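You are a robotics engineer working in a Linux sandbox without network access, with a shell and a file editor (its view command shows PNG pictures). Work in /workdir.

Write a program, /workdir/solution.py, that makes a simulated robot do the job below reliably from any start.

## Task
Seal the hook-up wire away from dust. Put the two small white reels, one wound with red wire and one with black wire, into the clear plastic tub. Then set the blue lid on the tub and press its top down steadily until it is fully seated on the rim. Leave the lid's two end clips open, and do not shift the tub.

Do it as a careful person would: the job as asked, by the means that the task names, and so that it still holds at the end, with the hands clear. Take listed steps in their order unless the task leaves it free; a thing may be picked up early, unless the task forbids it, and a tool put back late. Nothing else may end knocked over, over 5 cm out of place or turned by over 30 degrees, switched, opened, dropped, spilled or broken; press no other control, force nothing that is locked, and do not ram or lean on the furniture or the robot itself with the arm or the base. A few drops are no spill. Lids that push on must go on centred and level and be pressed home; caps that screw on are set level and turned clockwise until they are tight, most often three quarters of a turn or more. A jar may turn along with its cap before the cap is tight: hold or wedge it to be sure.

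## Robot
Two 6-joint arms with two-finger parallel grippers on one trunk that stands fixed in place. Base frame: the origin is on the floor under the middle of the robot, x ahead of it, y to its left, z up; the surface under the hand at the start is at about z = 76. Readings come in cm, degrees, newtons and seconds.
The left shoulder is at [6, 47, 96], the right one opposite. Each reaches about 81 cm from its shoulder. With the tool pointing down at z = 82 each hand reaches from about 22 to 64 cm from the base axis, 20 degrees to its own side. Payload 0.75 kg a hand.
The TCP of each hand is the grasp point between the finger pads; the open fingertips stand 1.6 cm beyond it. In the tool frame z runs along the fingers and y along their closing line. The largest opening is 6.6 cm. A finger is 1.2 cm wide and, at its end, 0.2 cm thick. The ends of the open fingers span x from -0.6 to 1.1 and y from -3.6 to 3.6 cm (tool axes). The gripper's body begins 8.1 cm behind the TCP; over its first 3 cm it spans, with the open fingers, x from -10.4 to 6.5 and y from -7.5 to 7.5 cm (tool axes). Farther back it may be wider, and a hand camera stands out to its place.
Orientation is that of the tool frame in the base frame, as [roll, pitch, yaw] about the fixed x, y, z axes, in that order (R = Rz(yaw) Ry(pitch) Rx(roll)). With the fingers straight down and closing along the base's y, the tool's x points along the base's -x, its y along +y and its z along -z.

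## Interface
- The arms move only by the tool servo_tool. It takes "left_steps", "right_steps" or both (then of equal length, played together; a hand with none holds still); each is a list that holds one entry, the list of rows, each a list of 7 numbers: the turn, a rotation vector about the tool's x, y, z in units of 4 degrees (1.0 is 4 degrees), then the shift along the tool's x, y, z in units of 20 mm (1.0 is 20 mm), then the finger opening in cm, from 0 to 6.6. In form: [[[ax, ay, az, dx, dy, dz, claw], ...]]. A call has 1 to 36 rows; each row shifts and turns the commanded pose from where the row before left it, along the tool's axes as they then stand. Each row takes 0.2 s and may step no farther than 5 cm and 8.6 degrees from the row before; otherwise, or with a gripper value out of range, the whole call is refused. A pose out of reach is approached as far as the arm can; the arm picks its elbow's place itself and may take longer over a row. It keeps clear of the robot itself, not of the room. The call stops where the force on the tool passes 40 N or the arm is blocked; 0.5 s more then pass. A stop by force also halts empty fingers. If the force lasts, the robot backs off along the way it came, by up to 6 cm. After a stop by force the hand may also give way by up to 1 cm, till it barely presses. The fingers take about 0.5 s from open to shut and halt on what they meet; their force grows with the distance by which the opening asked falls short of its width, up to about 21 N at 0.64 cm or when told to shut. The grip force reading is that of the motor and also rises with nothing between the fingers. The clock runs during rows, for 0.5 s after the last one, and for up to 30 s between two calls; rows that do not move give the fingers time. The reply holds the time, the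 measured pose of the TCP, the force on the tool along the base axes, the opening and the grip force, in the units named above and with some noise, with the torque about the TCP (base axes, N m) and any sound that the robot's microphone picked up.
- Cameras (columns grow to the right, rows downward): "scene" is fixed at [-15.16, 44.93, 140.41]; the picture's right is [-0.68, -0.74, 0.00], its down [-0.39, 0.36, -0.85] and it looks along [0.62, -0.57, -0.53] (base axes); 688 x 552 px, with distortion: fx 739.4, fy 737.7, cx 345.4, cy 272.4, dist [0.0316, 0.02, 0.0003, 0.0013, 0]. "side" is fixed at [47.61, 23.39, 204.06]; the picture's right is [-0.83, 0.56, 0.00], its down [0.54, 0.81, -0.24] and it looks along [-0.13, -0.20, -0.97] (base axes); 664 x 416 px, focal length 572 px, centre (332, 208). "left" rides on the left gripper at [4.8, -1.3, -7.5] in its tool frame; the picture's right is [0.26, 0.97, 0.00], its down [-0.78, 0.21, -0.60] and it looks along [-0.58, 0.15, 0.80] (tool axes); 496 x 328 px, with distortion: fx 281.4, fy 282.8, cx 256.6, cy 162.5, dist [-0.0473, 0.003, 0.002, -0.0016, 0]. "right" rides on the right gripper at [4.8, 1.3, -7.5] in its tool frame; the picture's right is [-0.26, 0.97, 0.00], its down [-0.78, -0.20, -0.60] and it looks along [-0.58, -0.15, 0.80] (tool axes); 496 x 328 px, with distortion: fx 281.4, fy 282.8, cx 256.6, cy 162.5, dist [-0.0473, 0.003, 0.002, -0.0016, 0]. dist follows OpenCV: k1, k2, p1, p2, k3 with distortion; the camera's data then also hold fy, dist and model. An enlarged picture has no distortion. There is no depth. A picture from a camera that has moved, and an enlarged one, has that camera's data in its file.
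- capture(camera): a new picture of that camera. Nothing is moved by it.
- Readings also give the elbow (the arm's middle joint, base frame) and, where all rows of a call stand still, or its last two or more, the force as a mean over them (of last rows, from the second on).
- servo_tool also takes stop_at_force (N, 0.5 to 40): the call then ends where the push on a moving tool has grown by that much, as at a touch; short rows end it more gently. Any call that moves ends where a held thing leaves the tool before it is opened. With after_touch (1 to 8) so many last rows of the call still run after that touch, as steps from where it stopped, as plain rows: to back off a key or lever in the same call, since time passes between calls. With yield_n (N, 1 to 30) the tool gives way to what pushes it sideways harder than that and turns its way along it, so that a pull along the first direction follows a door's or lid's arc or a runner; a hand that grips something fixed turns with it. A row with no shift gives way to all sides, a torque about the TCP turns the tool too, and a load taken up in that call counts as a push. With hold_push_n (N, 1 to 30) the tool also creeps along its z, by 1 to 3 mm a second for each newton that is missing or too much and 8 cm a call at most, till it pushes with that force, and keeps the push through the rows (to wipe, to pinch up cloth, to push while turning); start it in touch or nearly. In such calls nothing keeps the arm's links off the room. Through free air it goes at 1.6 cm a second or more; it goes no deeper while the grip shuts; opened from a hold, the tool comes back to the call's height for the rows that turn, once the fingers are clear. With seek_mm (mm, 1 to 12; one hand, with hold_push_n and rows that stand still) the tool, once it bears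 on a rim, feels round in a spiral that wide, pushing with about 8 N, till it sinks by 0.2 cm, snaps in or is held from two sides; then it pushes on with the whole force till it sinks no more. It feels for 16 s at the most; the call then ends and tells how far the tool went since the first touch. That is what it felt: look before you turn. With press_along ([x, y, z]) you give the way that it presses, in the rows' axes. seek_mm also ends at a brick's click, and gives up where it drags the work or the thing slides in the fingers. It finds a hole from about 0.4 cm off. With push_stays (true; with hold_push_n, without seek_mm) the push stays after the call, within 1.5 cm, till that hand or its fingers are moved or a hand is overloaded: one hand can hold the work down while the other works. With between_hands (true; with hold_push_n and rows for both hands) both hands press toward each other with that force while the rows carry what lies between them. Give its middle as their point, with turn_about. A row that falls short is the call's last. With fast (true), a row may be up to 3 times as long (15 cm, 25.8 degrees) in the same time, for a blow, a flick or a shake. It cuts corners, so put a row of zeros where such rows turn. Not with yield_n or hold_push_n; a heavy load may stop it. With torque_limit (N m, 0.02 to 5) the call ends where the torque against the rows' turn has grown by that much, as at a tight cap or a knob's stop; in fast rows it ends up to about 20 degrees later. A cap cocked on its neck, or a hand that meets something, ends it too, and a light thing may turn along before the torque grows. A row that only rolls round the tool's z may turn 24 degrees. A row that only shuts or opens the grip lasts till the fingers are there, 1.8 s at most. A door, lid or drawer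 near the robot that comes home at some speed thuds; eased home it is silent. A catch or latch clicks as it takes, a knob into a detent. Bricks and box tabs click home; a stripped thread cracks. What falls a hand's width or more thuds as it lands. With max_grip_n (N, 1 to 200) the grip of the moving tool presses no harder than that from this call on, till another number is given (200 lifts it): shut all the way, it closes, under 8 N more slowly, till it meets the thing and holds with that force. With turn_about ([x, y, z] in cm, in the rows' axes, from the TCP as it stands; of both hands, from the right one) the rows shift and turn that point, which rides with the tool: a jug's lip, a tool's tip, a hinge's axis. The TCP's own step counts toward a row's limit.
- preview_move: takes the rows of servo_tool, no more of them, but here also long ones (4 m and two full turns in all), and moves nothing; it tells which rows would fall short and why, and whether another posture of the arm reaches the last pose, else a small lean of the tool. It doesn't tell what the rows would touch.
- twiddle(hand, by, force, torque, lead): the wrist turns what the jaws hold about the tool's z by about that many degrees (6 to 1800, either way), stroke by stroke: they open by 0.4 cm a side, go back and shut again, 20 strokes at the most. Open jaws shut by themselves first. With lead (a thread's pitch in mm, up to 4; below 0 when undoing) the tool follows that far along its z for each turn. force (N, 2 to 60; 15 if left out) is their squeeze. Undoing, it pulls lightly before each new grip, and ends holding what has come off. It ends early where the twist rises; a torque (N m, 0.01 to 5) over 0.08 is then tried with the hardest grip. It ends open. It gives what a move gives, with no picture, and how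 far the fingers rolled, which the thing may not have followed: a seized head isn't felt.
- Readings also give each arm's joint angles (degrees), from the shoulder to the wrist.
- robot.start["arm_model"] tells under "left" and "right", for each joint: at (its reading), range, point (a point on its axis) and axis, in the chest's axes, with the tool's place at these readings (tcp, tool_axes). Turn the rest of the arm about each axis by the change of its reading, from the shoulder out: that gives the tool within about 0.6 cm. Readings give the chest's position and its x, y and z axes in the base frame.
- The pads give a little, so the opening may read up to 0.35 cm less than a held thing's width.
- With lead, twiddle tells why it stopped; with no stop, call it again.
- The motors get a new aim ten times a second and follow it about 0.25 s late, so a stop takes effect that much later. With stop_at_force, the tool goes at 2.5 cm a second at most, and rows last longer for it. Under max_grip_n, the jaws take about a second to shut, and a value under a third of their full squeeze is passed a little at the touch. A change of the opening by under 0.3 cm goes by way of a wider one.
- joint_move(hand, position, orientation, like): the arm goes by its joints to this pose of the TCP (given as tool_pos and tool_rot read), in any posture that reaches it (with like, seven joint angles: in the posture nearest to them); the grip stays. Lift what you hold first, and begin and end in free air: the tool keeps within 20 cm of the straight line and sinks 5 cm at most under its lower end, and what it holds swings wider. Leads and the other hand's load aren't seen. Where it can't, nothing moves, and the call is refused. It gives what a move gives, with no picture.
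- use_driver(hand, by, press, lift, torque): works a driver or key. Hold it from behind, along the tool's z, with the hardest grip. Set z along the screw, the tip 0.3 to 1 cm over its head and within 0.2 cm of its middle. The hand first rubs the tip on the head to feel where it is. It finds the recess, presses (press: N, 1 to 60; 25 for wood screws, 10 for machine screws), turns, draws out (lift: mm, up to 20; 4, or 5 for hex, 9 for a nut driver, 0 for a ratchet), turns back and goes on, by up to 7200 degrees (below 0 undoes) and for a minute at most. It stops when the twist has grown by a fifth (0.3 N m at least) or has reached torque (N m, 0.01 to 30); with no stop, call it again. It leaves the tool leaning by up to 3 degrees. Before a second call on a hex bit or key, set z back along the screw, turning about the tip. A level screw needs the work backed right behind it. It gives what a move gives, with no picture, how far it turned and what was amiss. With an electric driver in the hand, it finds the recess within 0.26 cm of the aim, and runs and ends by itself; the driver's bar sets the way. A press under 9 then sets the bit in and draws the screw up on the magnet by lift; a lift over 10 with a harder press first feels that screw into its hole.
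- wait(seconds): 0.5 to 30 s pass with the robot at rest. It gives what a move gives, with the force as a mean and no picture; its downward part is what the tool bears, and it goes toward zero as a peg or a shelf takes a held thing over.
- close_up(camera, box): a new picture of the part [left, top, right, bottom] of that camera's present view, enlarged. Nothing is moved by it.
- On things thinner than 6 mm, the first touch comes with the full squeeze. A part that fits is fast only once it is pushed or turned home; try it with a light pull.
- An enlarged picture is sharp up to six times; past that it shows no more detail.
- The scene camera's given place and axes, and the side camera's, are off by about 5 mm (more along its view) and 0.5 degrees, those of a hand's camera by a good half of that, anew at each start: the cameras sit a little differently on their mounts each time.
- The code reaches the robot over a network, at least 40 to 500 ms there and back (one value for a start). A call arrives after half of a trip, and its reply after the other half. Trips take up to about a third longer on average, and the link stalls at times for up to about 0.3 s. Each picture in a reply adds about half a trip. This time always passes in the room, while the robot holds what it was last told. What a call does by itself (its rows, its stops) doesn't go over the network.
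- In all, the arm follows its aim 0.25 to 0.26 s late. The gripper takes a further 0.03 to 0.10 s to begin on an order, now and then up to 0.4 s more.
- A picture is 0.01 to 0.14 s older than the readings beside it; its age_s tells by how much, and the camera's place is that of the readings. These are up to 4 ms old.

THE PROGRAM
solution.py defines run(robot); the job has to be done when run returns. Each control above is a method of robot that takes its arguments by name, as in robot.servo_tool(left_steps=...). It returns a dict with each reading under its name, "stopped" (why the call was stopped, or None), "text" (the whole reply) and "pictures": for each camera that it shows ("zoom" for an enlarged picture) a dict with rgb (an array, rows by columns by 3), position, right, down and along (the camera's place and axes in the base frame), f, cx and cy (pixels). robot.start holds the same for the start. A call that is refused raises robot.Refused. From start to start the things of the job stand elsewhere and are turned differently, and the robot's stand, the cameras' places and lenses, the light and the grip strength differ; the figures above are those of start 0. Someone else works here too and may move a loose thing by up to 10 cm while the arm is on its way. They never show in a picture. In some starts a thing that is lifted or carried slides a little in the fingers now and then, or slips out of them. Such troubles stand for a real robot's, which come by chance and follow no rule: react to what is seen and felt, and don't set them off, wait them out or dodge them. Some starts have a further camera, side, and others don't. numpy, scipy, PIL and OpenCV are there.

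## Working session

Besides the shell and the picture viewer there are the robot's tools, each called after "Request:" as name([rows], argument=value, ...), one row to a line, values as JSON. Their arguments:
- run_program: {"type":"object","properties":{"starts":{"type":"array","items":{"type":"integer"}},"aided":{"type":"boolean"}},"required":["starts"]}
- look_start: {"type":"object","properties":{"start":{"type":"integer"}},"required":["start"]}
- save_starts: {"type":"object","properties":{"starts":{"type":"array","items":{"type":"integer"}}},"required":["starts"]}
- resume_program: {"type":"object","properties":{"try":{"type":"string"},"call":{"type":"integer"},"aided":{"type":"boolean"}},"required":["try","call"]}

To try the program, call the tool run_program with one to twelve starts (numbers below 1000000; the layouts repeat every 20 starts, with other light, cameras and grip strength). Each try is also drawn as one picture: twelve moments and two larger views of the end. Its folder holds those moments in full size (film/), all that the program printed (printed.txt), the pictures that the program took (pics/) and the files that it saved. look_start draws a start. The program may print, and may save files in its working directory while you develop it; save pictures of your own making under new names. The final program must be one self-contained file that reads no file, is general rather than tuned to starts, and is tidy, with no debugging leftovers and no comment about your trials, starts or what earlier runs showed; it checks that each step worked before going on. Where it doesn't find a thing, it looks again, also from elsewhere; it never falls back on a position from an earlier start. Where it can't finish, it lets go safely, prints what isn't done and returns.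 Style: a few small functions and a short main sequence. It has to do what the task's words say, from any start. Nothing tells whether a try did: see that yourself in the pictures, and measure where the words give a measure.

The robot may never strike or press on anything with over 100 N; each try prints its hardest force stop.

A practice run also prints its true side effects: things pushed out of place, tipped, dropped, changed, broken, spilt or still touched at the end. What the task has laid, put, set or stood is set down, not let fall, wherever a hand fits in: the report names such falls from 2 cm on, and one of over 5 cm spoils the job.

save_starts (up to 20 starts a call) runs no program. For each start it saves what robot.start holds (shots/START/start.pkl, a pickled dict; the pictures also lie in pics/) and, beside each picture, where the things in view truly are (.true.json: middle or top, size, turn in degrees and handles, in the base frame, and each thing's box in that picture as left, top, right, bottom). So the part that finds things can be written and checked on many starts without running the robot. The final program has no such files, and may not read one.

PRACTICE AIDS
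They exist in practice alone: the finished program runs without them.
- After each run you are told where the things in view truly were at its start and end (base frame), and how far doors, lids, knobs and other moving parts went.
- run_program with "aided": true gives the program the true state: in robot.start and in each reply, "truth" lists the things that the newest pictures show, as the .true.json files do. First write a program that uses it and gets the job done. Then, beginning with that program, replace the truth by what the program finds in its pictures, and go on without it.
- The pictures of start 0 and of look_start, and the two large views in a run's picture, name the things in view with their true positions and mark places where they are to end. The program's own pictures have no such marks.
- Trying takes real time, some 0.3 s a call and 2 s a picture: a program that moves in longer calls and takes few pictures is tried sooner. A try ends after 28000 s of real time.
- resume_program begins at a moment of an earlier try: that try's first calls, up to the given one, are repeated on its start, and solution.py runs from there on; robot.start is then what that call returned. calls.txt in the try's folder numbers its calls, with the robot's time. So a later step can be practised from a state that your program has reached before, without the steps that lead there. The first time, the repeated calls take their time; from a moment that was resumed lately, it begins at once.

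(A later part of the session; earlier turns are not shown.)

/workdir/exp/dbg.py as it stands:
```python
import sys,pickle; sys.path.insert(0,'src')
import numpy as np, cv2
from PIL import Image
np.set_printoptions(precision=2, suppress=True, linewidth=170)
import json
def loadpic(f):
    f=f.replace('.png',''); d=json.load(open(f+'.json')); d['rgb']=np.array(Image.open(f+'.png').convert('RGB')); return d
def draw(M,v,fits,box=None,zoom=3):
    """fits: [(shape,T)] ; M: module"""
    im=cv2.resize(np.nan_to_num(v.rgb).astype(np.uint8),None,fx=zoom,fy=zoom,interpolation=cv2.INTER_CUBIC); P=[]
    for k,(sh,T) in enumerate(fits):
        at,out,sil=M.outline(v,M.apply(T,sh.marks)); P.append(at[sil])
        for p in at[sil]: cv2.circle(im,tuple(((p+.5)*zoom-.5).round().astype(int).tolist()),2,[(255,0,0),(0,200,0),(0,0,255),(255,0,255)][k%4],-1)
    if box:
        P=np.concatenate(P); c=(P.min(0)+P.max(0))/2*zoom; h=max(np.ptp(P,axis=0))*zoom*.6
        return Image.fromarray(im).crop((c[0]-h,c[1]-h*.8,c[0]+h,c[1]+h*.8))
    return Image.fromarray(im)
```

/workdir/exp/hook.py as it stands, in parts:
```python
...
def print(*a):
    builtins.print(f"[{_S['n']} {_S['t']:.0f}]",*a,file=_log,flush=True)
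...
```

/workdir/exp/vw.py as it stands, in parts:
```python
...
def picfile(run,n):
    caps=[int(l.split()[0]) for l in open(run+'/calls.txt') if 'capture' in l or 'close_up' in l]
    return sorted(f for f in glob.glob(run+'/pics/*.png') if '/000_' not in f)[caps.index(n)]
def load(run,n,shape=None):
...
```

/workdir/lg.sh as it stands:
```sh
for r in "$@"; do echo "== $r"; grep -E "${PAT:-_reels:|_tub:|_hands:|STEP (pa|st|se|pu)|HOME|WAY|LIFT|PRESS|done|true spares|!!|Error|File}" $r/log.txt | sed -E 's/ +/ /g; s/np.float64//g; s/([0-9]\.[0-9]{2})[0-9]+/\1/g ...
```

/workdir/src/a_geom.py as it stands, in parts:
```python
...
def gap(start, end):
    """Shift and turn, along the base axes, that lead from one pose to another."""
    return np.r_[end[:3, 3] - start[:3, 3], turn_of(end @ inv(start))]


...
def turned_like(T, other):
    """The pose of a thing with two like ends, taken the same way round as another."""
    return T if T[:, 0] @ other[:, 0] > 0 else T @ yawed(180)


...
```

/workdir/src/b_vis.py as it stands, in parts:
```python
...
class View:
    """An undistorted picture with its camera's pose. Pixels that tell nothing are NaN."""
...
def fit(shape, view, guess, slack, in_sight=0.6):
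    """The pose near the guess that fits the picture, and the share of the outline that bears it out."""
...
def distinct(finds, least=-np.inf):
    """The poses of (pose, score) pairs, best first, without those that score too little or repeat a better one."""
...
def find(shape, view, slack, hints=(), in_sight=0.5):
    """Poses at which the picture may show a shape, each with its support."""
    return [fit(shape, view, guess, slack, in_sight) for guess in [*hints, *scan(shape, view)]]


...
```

Request:
run_program(starts=[320,321,322,323,324,325,326,327,328,329])

```text
start 320: the program ran to its end; ended at 289 s after 167 calls; force stops 0; side effects: none; picture: runs/028_start320/film.png
truly, at the start (base frame, cm): red wire reel middle [45.7, -16.0, 77.2], turned -177.0 degrees; spares tub middle [46.2, 3.7, 79.0], turned -75.0 degrees; black wire reel middle [47.9, 18.9, 77.2], turned -9.0 degrees; right lid clip middle [32.0, -4.5, 76.7], turned to 99.9 degrees (shut 0.0, open 100.0); fourth propeller nut middle [55.5, 42.8, 86.9], turned -90.0 degrees; left lid clip middle [32.0, 14.5, 76.7], turned to 99.9 degrees (shut 0.0, open 100.0); tub lid middle [32.0, 5.0, 76.3], turned -90.0 degrees; fourth motor middle [55.5, 42.8, 83.4], turned to 0.0 degrees (shut 0.0, open 360.0); red arming switch middle [63.6, 27.9, 81.4], turned to -22.0 degrees (shut -22.0, open 22.0); transmitter bind button middle [62.4, 15.7, 80.2], slid to -0.0 (shut 0.0, open 0.2); throttle stick middle [68.1, 26.0, 81.9], turned to -26.0 degrees (shut -26.0, open 26.0); transmitter power switch middle [68.3, 21.0, 81.4], turned to -22.0 degrees (shut -22.0, open 22.0); yaw stick middle [68.1, 15.9, 82.3], turned to 0.0 degrees (shut -26.0, open 26.0); sponge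 middle [57.5, 2.5, 76.9]; radio transmitter middle [71.9, 20.5, 78.3], turned -98.0 degrees; jumper pins middle [63.6, 44.9, 76.1], turned -40.0 degrees
truly, at the end (base frame, cm): red wire reel middle [47.6, -0.8, 77.4], turned -170.0 degrees; spares tub middle [46.2, 3.5, 79.0], turned -75.0 degrees; black wire reel middle [45.6, 5.0, 77.4], turned 115.0 degrees; fourth propeller nut middle [55.5, 42.8, 86.9], turned -90.0 degrees; left lid clip middle [43.7, 12.6, 82.3], turned to 100.0 degrees (shut 0.0, open 100.0); fourth motor middle [55.5, 42.8, 83.4], turned to 0.0 degrees (shut 0.0, open 360.0); red arming switch middle [63.6, 27.9, 81.4], turned to -22.0 degrees (shut -22.0, open 22.0); tub lid middle [46.2, 3.5, 82.0], turned -75.0 degrees; right lid clip middle [48.7, -5.7, 82.3], turned to 100.0 degrees (shut 0.0, open 100.0); steel parts dish middle [62.5, -34.0, 78.1], turned -90.0 degrees
truly, parts that move: right lid clip turns from 0 (shut) to 100 (open) degrees: 99.9 at the start, 99.9 to 100 on the way, 100 at the end; left lid clip turns from 0 (shut) to 100 (open) degrees: 99.9 at the start, 98.1 to 100 on the way, 100 at the end; fourth motor turns from 0 (shut) to 360 (open) degrees: 0 at the start, 0 to 0 on the way, 0 at the end; red arming switch turns from -22 (shut) to 22 (open) degrees: -22 at the start, -22 to -22 on the way, -22 at the end; transmitter bind button slides from 0 (shut) to 2 (open) mm: -0 at the start, -0 to -0 on the way, -0 at the end; throttle stick turns from -26 (shut) to 26 (open) degrees: -26 at the start, -26 to -26 on the way, -26 at the end; transmitter power switch turns from -22 (shut) to 22 (open) degrees: -22 at the start, -22 to -22 on the way, -22 at the end; yaw stick turns from -26 (shut) to 26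 (open) degrees: 0 at the start, 0 to 0 on the way, 0 at the end
stow_reels: the reel is not where it was

start 321: the program ran to its end; ended at 278 s after 157 calls; force stops 0; side effects: none; picture: runs/028_start321/film.png
truly, at the start (base frame, cm): red wire reel middle [42.2, -11.8, 77.2], turned 175.0 degrees; spares tub middle [45.0, 0.0, 79.0], turned -90.0 degrees; black wire reel middle [33.8, 16.4, 77.2], turned 165.0 degrees; right lid clip middle [32.0, -9.5, 76.7], turned to 99.9 degrees (shut 0.0, open 100.0); tub lid middle [32.0, 0.0, 76.3], turned -90.0 degrees; left lid clip middle [32.0, 9.5, 76.7], turned to 99.9 degrees (shut 0.0, open 100.0); sponge middle [57.5, -2.5, 76.9]; steel washer middle [60.5, -38.4, 77.5], turned -90.0 degrees; steel parts dish middle [62.5, -39.0, 78.1], turned -90.0 degrees; green power board middle [70.0, -5.0, 76.2], turned -84.0 degrees; soldering iron middle [78.8, -20.5, 80.4], turned -90.0 degrees; transmitter bind button middle [62.4, 10.7, 80.2], slid to -0.0 (shut 0.0, open 0.2); fourth propeller nut middle [55.5, 37.8, 86.9], turned -90.0 degrees
truly, at the end (base frame, cm): red wire reel middle [46.7, 5.8, 77.4], turned 72.0 degrees; spares tub middle [44.9, 0.3, 79.0], turned -90.0 degrees; black wire reel middle [45.9, -0.6, 77.4], turned -119.0 degrees; fourth motor middle [55.5, 37.8, 83.4], turned to 0.0 degrees (shut 0.0, open 360.0); left lid clip middle [44.8, 9.8, 82.3], turned to 100.0 degrees (shut 0.0, open 100.0); right lid clip middle [44.8, -9.1, 82.3], turned to 100.0 degrees (shut 0.0, open 100.0); red arming switch middle [63.6, 22.9, 81.4], turned to -22.0 degrees (shut -22.0, open 22.0); radio module middle [61.9, 54.5, 84.4], turned -40.0 degrees; steel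 parts dish middle [62.5, -39.0, 78.1], turned -90.0 degrees; tub lid middle [44.8, 0.4, 81.9], turned -90.0 degrees
truly, parts that move: right lid clip turns from 0 (shut) to 100 (open) degrees: 99.9 at the start, 98.1 to 100 on the way, 100 at the end; left lid clip turns from 0 (shut) to 100 (open) degrees: 99.9 at the start, 99.9 to 100 on the way, 100 at the end; transmitter bind button slides from 0 (shut) to 2 (open) mm: -0 at the start, -0 to -0 on the way, -0 at the end; fourth motor turns from 0 (shut) to 360 (open) degrees: 0 at the start, 0 to 0 on the way, 0 at the end; red arming switch turns from -22 (shut) to 22 (open) degrees: -22 at the start, -22 to -22 on the way, -22 at the end; yaw stick turns from -26 (shut) to 26 (open) degrees: 0 at the start, 0 to 0 on the way, 0 at the end; transmitter power switch turns from -22 (shut) to 22 (open) degrees: -22 at the start, -22 to -22 on the way, -22 at the end; throttle stick turns from -26 (shut) to 26 (open) degrees: -26 at the start, -26 to -26 on the way, -26 at the end
stow_reels: the reel is not where it was
close_tub: stopped in row 13 (right hand): the held thing left the tool; the commanded pose is now the measured one

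start 322: the program ran to its end; ended at 269 s after 152 calls; force stops 0; side effects: none; picture: runs/028_start322/film.png
truly, at the start (base frame, cm): red wire reel middle [45.7, -17.8, 77.2], turned -17.0 degrees; spares tub middle [46.5, 7.6, 79.0], turned -179.0 degrees; black wire reel middle [30.3, 19.8, 77.2], turned 77.0 degrees; right lid clip middle [32.0, -9.5, 76.7], turned to 99.9 degrees (shut 0.0, open 100.0); tub lid middle [32.0, 0.0, 76.3], turned -90.0 degrees; left lid clip middle [32.0, 9.5, 76.7], turned to 99.9 degrees (shut 0.0, open 100.0); sponge middle [57.5, -2.5, 76.9]; fourth motor middle [55.5, 37.8, 83.4], turned to 0.0 degrees (shut 0.0, open 360.0); transmitter bind button middle [62.4, 10.7, 80.2], slid to -0.0 (shut 0.0, open 0.2); red arming switch middle [63.6, 22.9, 81.4], turned to -22.0 degrees (shut -22.0, open 22.0); yaw stick middle [68.1, 10.9, 82.3], turned to 0.0 degrees (shut -26.0, open 26.0); throttle stick middle [68.1, 21.0, 81.9], turned to -26.0 degrees (shut -26.0, open 26.0); transmitter power switch middle [68.3, 15.9, 81.4], turned to -22.0 degrees (shut -22.0, open 22.0)
truly, at the end (base frame, cm): red wire reel middle [45.0, 7.3, 77.4], turned -134.0 degrees; spares tub middle [46.5, 7.6, 79.0], turned -178.0 degrees; black wire reel middle [51.8, 7.8, 77.4], turned 39.0 degrees; fourth propeller nut middle [55.5, 37.8, 86.9], turned -90.0 degrees; fourth motor middle [55.5, 37.8, 83.4], turned to 0.0 degrees (shut 0.0, open 360.0); left lid clip middle [37.0, 7.3, 82.3], turned to 100.0 degrees (shut 0.0, open 100.0); tub lid middle [46.5, 7.6, 82.0], turned 2.0 degrees; radio module middle [61.9, 54.5, 84.4], turned -40.0 degrees; red arming switch middle [63.6, 22.9, 81.4],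 turned to -22.0 degrees (shut -22.0, open 22.0); steel parts dish middle [62.5, -39.0, 78.1], turned -90.0 degrees; right lid clip middle [56.0, 7.8, 82.3], turned to 100.0 degrees (shut 0.0, open 100.0)
truly, parts that move: right lid clip turns from 0 (shut) to 100 (open) degrees: 99.9 at the start, 99.9 to 100 on the way, 100 at the end; left lid clip turns from 0 (shut) to 100 (open) degrees: 99.9 at the start, 98 to 100 on the way, 100 at the end; fourth motor turns from 0 (shut) to 360 (open) degrees: 0 at the start, 0 to 0 on the way, 0 at the end; transmitter bind button slides from 0 (shut) to 2 (open) mm: -0 at the start, -0 to -0 on the way, -0 at the end; red arming switch turns from -22 (shut) to 22 (open) degrees: -22 at the start, -22 to -22 on the way, -22 at the end; yaw stick turns from -26 (shut) to 26 (open) degrees: 0 at the start, 0 to 0 on the way, 0 at the end; throttle stick turns from -26 (shut) to 26 (open) degrees: -26 at the start, -26 to -26 on the way, -26 at the end; transmitter power switch turns from -22 (shut) to 22 (open) degrees: -22 at the start, -22 to -22 on the way, -22 at the end

start 323: the program ran to its end; ended at 250 s after 147 calls; force stops 0; side effects: none; picture: runs/028_start323/film.png
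truly, at the start (base frame, cm): red wire reel middle [35.2, -17.3, 77.2], turned 180.0 degrees; spares tub middle [46.1, 7.6, 79.0], turned 104.0 degrees; black wire reel middle [43.3, 20.2, 77.2], turned 82.0 degrees; right lid clip middle [32.0, -4.5, 76.7], turned to 99.9 degrees (shut 0.0, open 100.0); left lid clip middle [32.0, 14.5, 76.7], turned to 99.9 degrees (shut 0.0, open 100.0); tub lid middle [32.0, 5.0, 76.3], turned -90.0 degrees; sponge middle [57.5, 2.5, 76.9]
truly, at the end (base frame, cm): red wire reel middle [46.2, 8.6, 77.4], turned -163.0 degrees; spares tub middle [46.3, 7.4, 79.0], turned 104.0 degrees; black wire reel middle [48.0, 2.4, 77.4], turned -160.0 degrees; left lid clip middle [44.1, 16.6, 82.3], turned to 100.0 degrees (shut 0.0, open 100.0); fourth propeller nut middle [55.5, 42.8, 86.9], turned -90.0 degrees; fourth motor middle [55.5, 42.8, 83.4], turned to 0.0 degrees (shut 0.0, open 360.0); tub lid middle [46.3, 7.4, 82.0], turned -76.0 degrees; red arming switch middle [63.6, 27.9, 81.4], turned to -22.0 degrees (shut -22.0, open 22.0); steel parts dish middle [62.5, -34.0, 78.1], turned -90.0 degrees
truly, parts that move: right lid clip turns from 0 (shut) to 100 (open) degrees: 99.9 at the start, 99.9 to 100 on the way, 100 at the end; left lid clip turns from 0 (shut) to 100 (open) degrees: 99.9 at the start, 98 to 100 on the way, 100 at the end; fourth motor turns from 0 (shut) to 360 (open) degrees: 0 at the start, 0 to 0 on the way, 0 at the end; red arming switch turns from -22 (shut) to 22 (open) degrees: -22 at the start, -22 to -22 on the way, -22 at the end; transmitter bind button slides from 0 (shut) to 2 (open) mm: -0 at the start, -0 to -0 on the way, -0 at the end; yaw stick turns from -26 (shut) to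 26 (open) degrees: 0 at the start, 0 to 0 on the way, 0 at the end; throttle stick turns from -26 (shut) to 26 (open) degrees: -26 at the start, -26 to -26 on the way, -26 at the end; transmitter power switch turns from -22 (shut) to 22 (open) degrees: -22 at the start, -22 to -22 on the way, -22 at the end

start 324: the program ran to its end; ended at 246 s after 119 calls; force stops 0; side effects: none; picture: runs/028_start324/film.png
truly, at the start (base frame, cm): red wire reel middle [42.9, -17.4, 77.2], turned 91.0 degrees; spares tub middle [47.3, -3.2, 79.0], turned -83.0 degrees; black wire reel middle [37.5, 10.2, 77.2], turned 65.0 degrees; right lid clip middle [32.0, -14.5, 76.7], turned to 99.9 degrees (shut 0.0, open 100.0); left lid clip middle [32.0, 4.5, 76.7], turned to 99.9 degrees (shut 0.0, open 100.0); tub lid middle [32.0, -5.0, 76.3], turned -90.0 degrees; fourth propeller nut middle [55.5, 32.8, 86.9], turned -90.0 degrees; sponge middle [57.5, -7.5, 76.9]; fourth motor middle [55.5, 32.8, 83.4], turned to 0.0 degrees (shut 0.0, open 360.0); transmitter bind button middle [62.4, 5.7, 80.2], slid to -0.0 (shut 0.0, open 0.2); red arming switch middle [63.6, 17.9, 81.4], turned to -22.0 degrees (shut -22.0, open 22.0); yaw stick middle [68.1, 5.9, 82.3], turned to 0.0 degrees (shut -26.0, open 26.0); throttle stick middle [68.1, 16.0, 81.9], turned to -26.0 degrees (shut -26.0, open 26.0); transmitter power switch middle [68.3, 10.9, 81.4], turned to -22.0 degrees (shut -22.0, open 22.0); radio transmitter middle [71.9, 10.4, 78.3], turned -98.0 degrees
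truly, at the end (base frame, cm): red wire reel middle [48.5, -3.1, 77.4], turned 33.0 degrees; spares tub middle [47.4, -3.3, 79.0], turned -82.0 degrees; black wire reel middle [47.8, 1.9, 77.4], turned 39.0 degrees; fourth propeller nut middle [55.5, 32.8, 86.9], turned -90.0 degrees; fourth motor middle [55.5, 32.8, 83.4], turned to 0.0 degrees (shut 0.0, open 360.0); right lid clip middle [48.7, -12.8, 82.3], turned to 100.0 degrees (shut 0.0, open 100.0); left lid clip middle [46.2, 6.1, 82.3], turned to 100.0 degrees (shut 0.0, open 100.0); tub lid middle [47.4, -3.3, 81.9], turned -82.0 degrees
truly, parts that move: right lid clip turns from 0 (shut) to 100 (open) degrees: 99.9 at the start, 99.9 to 100 on the way, 100 at the end; left lid clip turns from 0 (shut) to 100 (open) degrees: 99.9 at the start, 98.1 to 100 on the way, 100 at the end; fourth motor turns from 0 (shut) to 360 (open) degrees: 0 at the start, 0 to 0 on the way, 0 at the end; transmitter bind button slides from 0 (shut) to 2 (open) mm: -0 at the start, -0 to -0 on the way, -0 at the end; red arming switch turns from -22 (shut) to 22 (open) degrees: -22 at the start, -22 to -22 on the way, -22 at the end; yaw stick turns from -26 (shut) to 26 (open) degrees: 0 at the start, 0 to 0 on the way, 0 at the end; throttle stick turns from -26 (shut) to 26 (open) degrees: -26 at the start, -26 to -26 on the way, -26 at the end; transmitter power switch turns from -22 (shut) to 22 (open) degrees: -22 at the start, -22 to -22 on the way, -22 at the end

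start 325: the program ran to its end; ended at 263 s after 130 calls; force stops 0; side effects: none; picture: runs/028_start325/film.png
truly, at the start (base frame, cm): red wire reel middle [35.5, -8.2, 77.2], turned 123.0 degrees; spares tub middle [46.3, 3.8, 79.0], turned -89.0 degrees; black wire reel middle [37.8, 18.3, 77.2], turned -17.0 degrees; right lid clip middle [32.0, -4.5, 76.7], turned to 99.9 degrees (shut 0.0, open 100.0); tub lid middle [32.0, 5.0, 76.3], turned -90.0 degrees; left lid clip middle [32.0, 14.5, 76.7], turned to 99.9 degrees (shut 0.0, open 100.0); sponge middle [57.5, 2.5, 76.9]; fourth propeller nut middle [55.5, 42.8, 86.9], turned -90.0 degrees; transmitter bind button middle [62.4, 15.7, 80.2], slid to -0.0 (shut 0.0, open 0.2); fourth motor middle [55.5, 42.8, 83.4], turned to 0.0 degrees (shut 0.0, open 360.0); red arming switch middle [63.6, 27.9, 81.4], turned to -22.0 degrees (shut -22.0, open 22.0)
truly, at the end (base frame, cm): red wire reel middle [47.9, -1.4, 77.4], turned -174.0 degrees; spares tub middle [46.5, 3.6, 79.0], turned -89.0 degrees; black wire reel middle [47.7, 3.9, 77.4], turned 34.0 degrees; fourth propeller nut middle [55.5, 42.8, 86.9], turned -90.0 degrees; fourth motor middle [55.5, 42.8, 83.4], turned to 0.0 degrees (shut 0.0, open 360.0); left lid clip middle [46.2, 13.0, 82.3], turned to 100.0 degrees (shut 0.0, open 100.0); red arming switch middle [63.6, 27.9, 81.4], turned to -22.0 degrees (shut -22.0, open 22.0); right lid clip middle [46.6, -6.0, 82.3], turned to 100.0 degrees (shut 0.0, open 100.0); tub lid middle [46.4, 3.5, 81.9], turned -89.0 degrees; steel parts dish middle [62.5, -34.0, 78.1], turned -90.0 degrees
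truly, parts that move: right lid clip turns from 0 (shut) to 100 (open) degrees: 99.9 at the start, 99.9 to 100 on the way, 100 at the end; left lid clip turns from 0 (shut) to 100 (open) degrees: 99.9 at the start, 98 to 100 on the way, 100 at the end; transmitter bind button slides from 0 (shut) to 2 (open) mm: -0 at the start, -0 to -0 on the way, -0 at the end; fourth motor turns from 0 (shut) to 360 (open) degrees: 0 at the start, 0 to 0 on the way, 0 at the end; red arming switch turns from -22 (shut) to 22 (open) degrees: -22 at the start, -22 to -22 on the way, -22 at the end; yaw stick turns from -26 (shut) to 26 (open) degrees: 0 at the start, 0 to 0 on the way, 0 at the end; transmitter power switch turns from -22 (shut) to 22 (open) degrees: -22 at the start, -22 to -22 on the way, -22 at the end; throttle stick turns from -26 (shut) to 26 (open) degrees: -26 at the start, -26 to -26 on the way, -26 at the end

start 326: the program ran to its end; ended at 324 s after 171 calls; force stops 0; side effects: none; picture: runs/028_start326/film.png
truly, at the start (base frame, cm): red wire reel middle [45.5, -14.7, 77.2], turned 141.0 degrees; spares tub middle [45.0, 5.0, 79.0], turned -90.0 degrees; black wire reel middle [36.0, 20.4, 77.2], turned 89.0 degrees; left lid clip middle [32.0, 14.5, 76.7], turned to 99.9 degrees (shut 0.0, open 100.0); fourth propeller nut middle [55.5, 42.8, 86.9], turned -90.0 degrees; fourth motor middle [55.5, 42.8, 83.4], turned to 0.0 degrees (shut 0.0, open 360.0); right lid clip middle [32.0, -4.5, 76.7], turned to 99.9 degrees (shut 0.0, open 100.0); tub lid middle [32.0, 5.0, 76.3], turned -90.0 degrees; red arming switch middle [63.6, 27.9, 81.4], turned to -22.0 degrees (shut -22.0, open 22.0); transmitter bind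 button middle [62.4, 15.7, 80.2], slid to -0.0 (shut 0.0, open 0.2); throttle stick middle [68.1, 26.0, 81.9], turned to -26.0 degrees (shut -26.0, open 26.0); transmitter power switch middle [68.3, 20.9, 81.4], turned to -22.0 degrees (shut -22.0, open 22.0); yaw stick middle [68.1, 15.9, 82.3], turned to 0.0 degrees (shut -26.0, open 26.0); sponge middle [57.5, 2.5, 76.9]; radio transmitter middle [71.9, 20.4, 78.3], turned -98.0 degrees; white jumper wire middle [65.7, 48.9, 76.1]
truly, at the end (base frame, cm): red wire reel middle [46.5, 5.8, 77.4], turned 167.0 degrees; spares tub middle [44.9, 4.7, 79.0], turned -90.0 degrees; black wire reel middle [45.0, -0.8, 77.4], turned 179.0 degrees; fourth propeller nut middle [55.5, 42.8, 86.9], turned -90.0 degrees; fourth motor middle [55.5, 42.8, 83.4], turned to 0.0 degrees (shut 0.0, open 360.0); left lid clip middle [44.9, 14.2, 82.3], turned to 100.0 degrees (shut 0.0, open 100.0); tub lid middle [44.9, 4.7, 82.0], turned -90.0 degrees; right lid clip middle [44.8, -4.8, 82.3], turned to 100.0 degrees (shut 0.0, open 100.0); steel parts dish middle [62.5, -34.0, 78.1], turned -90.0 degrees; radio module middle [61.9, 59.5, 84.4], turned -40.0 degrees
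truly, parts that move: left lid clip turns from 0 (shut) to 100 (open) degrees: 99.9 at the start, 98 to 100 on the way, 100 at the end; fourth motor turns from 0 (shut) to 360 (open) degrees: 0 at the start, 0 to 0 on the way, 0 at the end; right lid clip turns from 0 (shut) to 100 (open) degrees: 99.9 at the start, 99.9 to 100 on the way, 100 at the end; red arming switch turns from -22 (shut) to 22 (open) degrees: -22 at the start, -22 to -22 on the way, -22 at the end; transmitter bind button slides from 0 (shut) to 2 (open) mm: -0 at the start, -0 to -0 on the way, -0 at the end; throttle stick turns from -26 (shut) to 26 (open) degrees: -26 at the start, -26 to -26 on the way, -26 at the end; transmitter power switch turns from -22 (shut) to 22 (open) degrees: -22 at the start, -22 to -22 on the way, -22 at the end; yaw stick turns from -26 (shut) to 26 (open) degrees: 0 at the start, 0 to 0 on the way, 0 at the end
stow_reels: the reel is not where it was

start 327: the program ran to its end; ended at 274 s after 154 calls; force stops 0; side effects: none; picture: runs/028_start327/film.png
truly, at the start (base frame, cm): red wire reel middle [46.0, -14.4, 77.2], turned -90.0 degrees; spares tub middle [47.8, 3.6, 79.0], turned 87.0 degrees; black wire reel middle [42.1, 17.0, 77.2], turned -91.0 degrees; left lid clip middle [32.0, 14.5, 76.7], turned to 99.9 degrees (shut 0.0, open 100.0); tub lid middle [32.0, 5.0, 76.3], turned -90.0 degrees; right lid clip middle [32.0, -4.5, 76.7], turned to 99.9 degrees (shut 0.0, open 100.0); transmitter bind button middle [62.4, 15.7, 80.2], slid to -0.0 (shut 0.0, open 0.2); sponge middle [57.5, 2.5, 76.9]; red arming switch middle [63.6, 27.9, 81.4], turned to -22.0 degrees (shut -22.0, open 22.0); yaw stick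 middle [68.1, 15.9, 82.3], turned to 0.0 degrees (shut -26.0, open 26.0); transmitter power switch middle [68.3, 21.0, 81.4], turned to -22.0 degrees (shut -22.0, open 22.0); throttle stick middle [68.1, 26.0, 81.9], turned to -26.0 degrees (shut -26.0, open 26.0); radio transmitter middle [71.9, 20.5, 78.3], turned -98.0 degrees
truly, at the end (base frame, cm): red wire reel middle [50.1, 4.9, 77.4], turned -92.0 degrees; spares tub middle [48.0, 3.4, 79.0], turned 88.0 degrees; black wire reel middle [49.6, -1.3, 77.4], turned -32.0 degrees; left lid clip middle [48.4, 12.8, 82.3], turned to 100.0 degrees (shut 0.0, open 100.0); right lid clip middle [47.6, -6.1, 82.3], turned to 100.0 degrees (shut 0.0, open 100.0); red arming switch middle [63.6, 27.9, 81.4], turned to -22.0 degrees (shut -22.0, open 22.0); steel parts dish middle [62.5, -34.0, 78.1], turned -90.0 degrees; tub lid middle [48.0, 3.4, 82.0], turned -92.0 degrees
truly, parts that move: left lid clip turns from 0 (shut) to 100 (open) degrees: 99.9 at the start, 98.1 to 100 on the way, 100 at the end; right lid clip turns from 0 (shut) to 100 (open) degrees: 99.9 at the start, 99.9 to 100 on the way, 100 at the end; transmitter bind button slides from 0 (shut) to 2 (open) mm: -0 at the start, -0 to -0 on the way, -0 at the end; red arming switch turns from -22 (shut) to 22 (open) degrees: -22 at the start, -22 to -22 on the way, -22 at the end; yaw stick turns from -26 (shut) to 26 (open) degrees: 0 at the start, 0 to 0 on the way, 0 at the end; transmitter power switch turns from -22 (shut) to 22 (open) degrees: -22 at the start, -22 to -22 on the way, -22 at the end; throttle stick turns from -26 (shut) to 26 (open) degrees: -26 at the start, -26 to -26 on the way, -26 at the end; fourth motor turns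 from 0 (shut) to 360 (open) degrees: 0 at the start, 0 to 0 on the way, 0 at the end

start 328: the program ran to its end; ended at 286 s after 154 calls; force stops 0; side effects: none; picture: runs/028_start328/film.png
truly, at the start (base frame, cm): red wire reel middle [68.3, 44.4, 77.2], turned -48.0 degrees; spares tub middle [61.3, 59.5, 79.0], turned 134.0 degrees; black wire reel middle [45.3, 76.2, 77.2], turned 83.0 degrees; left lid clip middle [40.7, 61.2, 76.7], turned to 99.9 degrees (shut 0.0, open 100.0); tub lid middle [47.4, 54.4, 76.3], turned -45.0 degrees; right lid clip middle [54.1, 47.7, 76.7], turned to 99.9 degrees (shut 0.0, open 100.0)
truly, at the end (base frame, cm): red wire reel middle [64.8, 55.0, 77.4], turned -34.0 degrees; spares tub middle [62.0, 59.4, 79.0], turned 135.0 degrees; black wire reel middle [61.1, 60.4, 77.4], turned 88.0 degrees; left lid clip middle [55.3, 66.1, 82.3], turned to 100.0 degrees (shut 0.0, open 100.0); tub lid middle [62.0, 59.4, 81.9], turned -46.0 degrees
truly, parts that move: left lid clip turns from 0 (shut) to 100 (open) degrees: 99.9 at the start, 98 to 100 on the way, 100 at the end; right lid clip turns from 0 (shut) to 100 (open) degrees: 99.9 at the start, 99.9 to 100 on the way, 100 at the end; transmitter bind button slides from 0 (shut) to 2 (open) mm: -0 at the start, -0 to -0 on the way, -0 at the end; yaw stick turns from -26 (shut) to 26 (open) degrees: 0 at the start, 0 to 0 on the way, 0 at the end; transmitter power switch turns from -22 (shut) to 22 (open) degrees: -22 at the start, -22 to -22 on the way, -22 at the end; red arming switch turns from -22 (shut) to 22 (open) degrees: -22 at the start, -22 to -22 on the way, -22 at the end; throttle stick turns from -26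 (shut) to 26 (open) degrees: -26 at the start, -26 to -26 on the way, -26 at the end; fourth motor turns from 0 (shut) to 360 (open) degrees: 0 at the start, 0 to 0 on the way, 0 at the end

start 329: the program ran to its end; ended at 306 s after 142 calls; force stops 0; side effects: none; picture: runs/028_start329/film.png
truly, at the start (base frame, cm): red wire reel middle [38.8, -12.6, 77.2], turned -132.0 degrees; spares tub middle [45.8, 5.7, 79.0], turned -92.0 degrees; black wire reel middle [39.9, 19.7, 77.2], turned 47.0 degrees; right lid clip middle [32.0, -4.5, 76.7], turned to 99.9 degrees (shut 0.0, open 100.0); left lid clip middle [32.0, 14.5, 76.7], turned to 99.9 degrees (shut 0.0, open 100.0); tub lid middle [32.0, 5.0, 76.3], turned -90.0 degrees; transmitter bind button middle [62.4, 15.7, 80.2], slid to -0.0 (shut 0.0, open 0.2); sponge middle [57.5, 2.5, 76.9]; red arming switch middle [63.6, 27.9, 81.4], turned to -22.0 degrees (shut -22.0, open 22.0); fourth motor middle [55.5, 42.8, 83.4], turned to 0.0 degrees (shut 0.0, open 360.0); yaw stick middle [68.1, 15.9, 82.3], turned to 0.0 degrees (shut -26.0, open 26.0); transmitter power switch middle [68.3, 21.0, 81.4], turned to -22.0 degrees (shut -22.0, open 22.0); throttle stick middle [68.1, 26.0, 81.9], turned to -26.0 degrees (shut -26.0, open 26.0); radio transmitter middle [71.9, 20.5, 78.3], turned -98.0 degrees; steel parts dish middle [62.5, -34.0, 78.1], turned -90.0 degrees; green power board middle [70.0, 0.0, 76.2], turned -84.0 degrees
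truly, at the end (base frame, cm): red wire reel middle [44.9, 0.3, 77.4], turned -96.0 degrees; spares tub middle [46.0, 5.7, 79.0], turned -92.0 degrees; black wire reel middle [47.0, 6.7, 77.4], turned 86.0 degrees; left lid clip middle [46.4, 15.1, 82.3], turned to 100.0 degrees (shut 0.0, open 100.0); fourth motor middle [55.5, 42.8, 83.4], turned to 0.0 degrees (shut 0.0, open 360.0); tub lid middle [46.1, 5.6, 81.9], turned -92.0 degrees; red arming switch middle [63.6, 27.9, 81.4], turned to -22.0 degrees (shut -22.0, open 22.0); right lid clip middle [45.8, -3.9, 82.3], turned to 100.0 degrees (shut 0.0, open 100.0); steel parts dish middle [62.5, -34.0, 78.1], turned -90.0 degrees
truly, parts that move: right lid clip turns from 0 (shut) to 100 (open) degrees: 99.9 at the start, 99.9 to 100 on the way, 100 at the end; left lid clip turns from 0 (shut) to 100 (open) degrees: 99.9 at the start, 98 to 100 on the way, 100 at the end; transmitter bind button slides from 0 (shut) to 2 (open) mm: -0 at the start, -0 to -0 on the way, -0 at the end; red arming switch turns from -22 (shut) to 22 (open) degrees: -22 at the start, -22 to -22 on the way, -22 at the end; fourth motor turns from 0 (shut) to 360 (open) degrees: 0 at the start, 0 to 0 on the way, 0 at the end; yaw stick turns from -26 (shut) to 26 (open) degrees: 0 at the start, 0 to 0 on the way, 0 at the end; transmitter power switch turns from -22 (shut) to 22 (open) degrees: -22 at the start, -22 to -22 on the way, -22 at the end; throttle stick turns from -26 (shut) to 26 (open) degrees: -26 at the start, -26 to -26 on the way, -26 at the end
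stow_reels: the reel is not where it was
```

```bash
cd /workdir; cat > exp/ts.py <<'E'
from dbg import *
import d_task as M, glob
run=sys.argv[1]; T0=None
for f in sorted(glob.glob(run+'/pics/*_scene.png')):
    v=M.View(loadpic(f))
    if T0 is None: T0=M.distinct(M.find(M.TUBS,v,M.STANDING))[0]
    T,s=M.fit(M.TUBS,v,T0,(3,3,.01,.01,.01,10))
    print(f[-13:],round(s,2),M.gap(T0,T)[[0,1,5]].round(2))
E
python3 exp/ts.py runs/028_start328; ls runs/028_start328/film runs/028_start328/pics | grep png | tail -42 | tr '\n' ' '; PAT='WAY|true spares|STEP (set|press)' sh lg.sh runs/024_start48 runs/024_start54 runs/024_start55
```

```text
000_scene.png 1.0 [-0.    0.   -0.04]
004_scene.png 1.0 [ 0.    0.   -0.05]
005_scene.png 1.0 [-0.    0.   -0.01]
006_scene.png 1.0 [ 0.01 -0.   -0.03]
051_scene.png 1.0 [-0.01  0.01 -0.02]
052_scene.png 1.0 [-0.    0.01  0.  ]
053_scene.png 1.0 [ 0.   -0.   -0.01]
093_scene.png 1.0 [ 0.01 -0.    0.01]
094_scene.png 1.0 [ 0.    0.01 -0.  ]
095_scene.png 1.0 [-0.    0.01 -0.01]
096_scene.png 1.0 [-0.    0.01 -0.02]
097_scene.png 1.0 [ 0.01  0.   -0.04]
098_scene.png 1.0 [-0.    0.01  0.01]
000_scene.png 000_side.png 004_scene.png 005_scene.png 006_scene.png 009_left.png 013_left.png 015_left.png 020_left.png 030_left.png 034_left.png 048_left.png 051_scene.png 052_scene.png 053_scene.png 056_left.png 059_left.png 060_left.png 065_left.png 073_left.png 077_left.png 090_left.png 093_scene.png 094_scene.png 095_scene.png 096_scene.png 097_scene.png 098_scene.png 100_left.png 104_left.png 107_left.png 115_left.png 119_left.png 121_left.png 135_left.png 137_left.png 141_left.png 150_left.png 153_left.png 155_left.png 166_left.png 182_left.png == runs/024_start48
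[0 0] true spares tub [ 61.3 59.5 79. 134. 0. ]
[76 131] STEP set_lid left
[99 180] WAY 1 [ 0.01 -0.02 -0.05] [ 0.1 0.1 -0. ] T[-0.6 -0.3 1.7] yaw -2 tilt 8 [82.1, 85.3]
[100 181] WAY 1 [ 0.01 -0.02 -0.18] [ 0.1 0. -0.1] T[-0.6 -0.3 0.9] yaw -2 tilt 6 [81.6, 84.2]
[102 184] WAY 2 [ 0.07 -0.13 -0.23] [-0.3 0. -0.3] T[-0.2 -0.1 0.8] yaw 0 tilt 6 [81.5, 84.1]
[103 189] true spares tub [ 61.5 59.5 79. 135. 0. ]
[104 190] WAY 2 [0.02 0.08 0.19] [ 0.5 -0. 0.1] T[-0.2 0.1 0.5] yaw 0 tilt 4 [81.6, 83.5]
[105 193] WAY 1 [-0.05 0.03 0.06] [-0.1 -0.1 0.6] T[-0. 0. 0.1] yaw 0 tilt 1 [81.6, 82.7]
[109 198] STEP press_lid left
[119 222] true spares tub [ 61.7 59.6 79. 135. 0. ]
== runs/024_start54
[0 0] true spares tub [52. -6.2 79. 97. 0. ]
[107 185] STEP set_lid right
[128 230] WAY 2 [-0.12 -0.13 -0.24] [-0.1 0.1 -0.1] T[-0.7 -0.4 1.7] yaw -1 tilt 7 [82.1, 85.3]
[129 235] WAY 1 [-0.16 -0.01 -0.08] [ 0. 0.1 -0. ] T[-0.7 -0.2 1. ] yaw -1 tilt 6 [81.6, 84.4]
[131 238] WAY 2 [ 0.01 0.06 -0.21] [ 0.1 0. -0.2] T[-0.4 0. 0.8] yaw 0 tilt 6 [81.6, 84.1]
[132 241] WAY 1 [-0.08 -0.15 0.06] [-0.1 -0.2 0.1] T[-0.2 -0.1 0.5] yaw 1 tilt 4 [81.6, 83.5]
[134 244] true spares tub [51.9 -6. 79. 97. 0. ]
[134 244] WAY 2 [ 0.11 -0.01 -0.01] [-0.1 0.2 -0.3] T[ 0.1 -0.1 0.2] yaw 0 tilt 2 [81.6, 82.8]
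[138 250] STEP press_lid right
== runs/024_start55
[0 0] true spares tub [ 45.3 10.2 79. -105. 0. ]
[104 184] STEP set_lid left
[127 233] WAY 2 [ 0.09 -0.12 -0.21] [-0.4 -0.1 -0.1] T[-0.6 -0.4 1.6] yaw -2 tilt 8 [82.0, 85.2]
[128 236] WAY 1 [-0.08 0.07 0.03] [-0.1 0.2 -0. ] T[-0.7 -0.2 1. ] yaw -2 tilt 7 [81.6, 84.5]
[129 239] WAY 1 [ 0.03 -0.07 0. ] [ 0.1 -0. -0.3] T[-0.3 0. 0.9] yaw 0 tilt 6 [81.5, 84.3]
[131 243] WAY 2 [-0. 0. 0.19] [0.4 0. 0.2] T[-0.2 0. 0.6] yaw 0 tilt 4 [81.6, 83.6]
[132 246] true spares tub [ 45.5 10. 79. -105. 0. ]
[133 248] WAY 2 [0.04 0.12 0.06] [ 0.2 -0.3 0.3] T[ 0. -0.1 0.2] yaw 0 tilt 2 [81.6, 82.8]
[137 253] STEP press_lid left
```

```bash
cd /workdir && ls runs/028_start328/film | tr '\n' ' '; tail -32 runs/028_start328/calls.txt | tr '\n' ';'; cat > exp/ts2.py <<'E'
from dbg import *
import d_task as M, glob
for run in sorted(glob.glob('runs/02[68]_*')):
    fs=sorted(f for f in glob.glob(run+'/pics/*.png') if '/000_' not in f)[-2:]
    R=[]
    for f in fs:
        v=M.View(loadpic(f)); v.rgb[v.rgb.max(axis=2)<45]=np.nan
        R.append(max(M.find(M.LIDS,v,M.LOOSE),key=lambda r:r[1]))
    print(run[5:],round(R[0][1],2),round(R[1][1],2),M.gap(R[0][0],M.turned_like(R[1][0],R[0][0])).round(2)[[0,1,2,5]])
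E
echo; python3 exp/ts2.py
```

```text
00_0s.png 01_12s.png 02_38s.png 03_62s.png 04_77s.png 05_98s.png 06_120s.png 07_139s.png 08_150s.png 09_192s.png 10_243s.png 11_286s.png 123 227.0 s servo_tool;124 227.1 s capture;125 229.2 s servo_tool;126 230.8 s servo_tool;127 230.9 s capture;128 233.0 s servo_tool;129 233.1 s capture;130 234.9 s servo_tool;131 236.9 s servo_tool;132 238.5 s servo_tool;133 243.2 s servo_tool;134 244.4 s servo_tool;135 248.0 s servo_tool;136 249.0 s servo_tool;137 251.3 s servo_tool;138 252.5 s servo_tool;139 252.6 s capture;140 254.7 s servo_tool;141 256.3 s servo_tool;142 257.5 s servo_tool;143 259.4 s servo_tool;144 260.8 s servo_tool;145 263.9 s servo_tool;146 266.6 s servo_tool;147 268.8 s servo_tool;148 271.5 s servo_tool;149 276.5 s servo_tool;150 277.9 s servo_tool;151 279.2 s servo_tool;152 280.8 s servo_tool;153 280.9 s capture;154 285.9 s servo_tool;
026_start210 1.0 1.0 [-0.11  0.22  0.01 -0.06]
026_start211 1.0 0.99 [-0.12 -0.08 -0.    0.03]
026_start212 0.98 0.97 [-0.06 -0.03 -0.01 -0.05]
026_start213 0.99 0.99 [ 0.19 -0.09 -0.01  0.02]
026_start214 1.0 0.99 [-0.05 -0.12 -0.02 -0.02]
026_start215 0.96 0.96 [-0.11 -0.01 -0.01  0.06]
026_start216 0.97 0.96 [-0.05  0.12  0.03 -0.01]
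026_start217 0.96 1.0 [ 0.04  0.04  0.02 -0.07]
026_start218 0.99 0.99 [ 0.06  0.01 -0.01 -0.19]
026_start219 1.0 1.0 [-0.03  0.04 -0.    0.19]
028_start320 1.0 0.99 [-0.04  0.17  0.   -0.08]
028_start321 0.96 0.95 [-0.17 -0.14 -0.01  0.06]
028_start322 0.98 0.99 [-0.05  0.11  0.03  0.1 ]
028_start323 1.0 1.0 [-0.05  0.11 -0.01 -0.01]
028_start324 1.0 1.0 [-0.05  0.07  0.05  0.14]
028_start325 0.96 0.99 [-0.05  0.08  0.02  0.01]
028_start326 0.96 0.96 [-0.01  0.11  0.01 -0.06]
028_start327 0.96 1.0 [ 0.08 -0.01  0.04  0.02]
028_start328 0.99 0.96 [ 0.   -0.14 -0.03  0.13]
028_start329 1.0 1.0 [-0.    0.05  0.04 -0.01]
```

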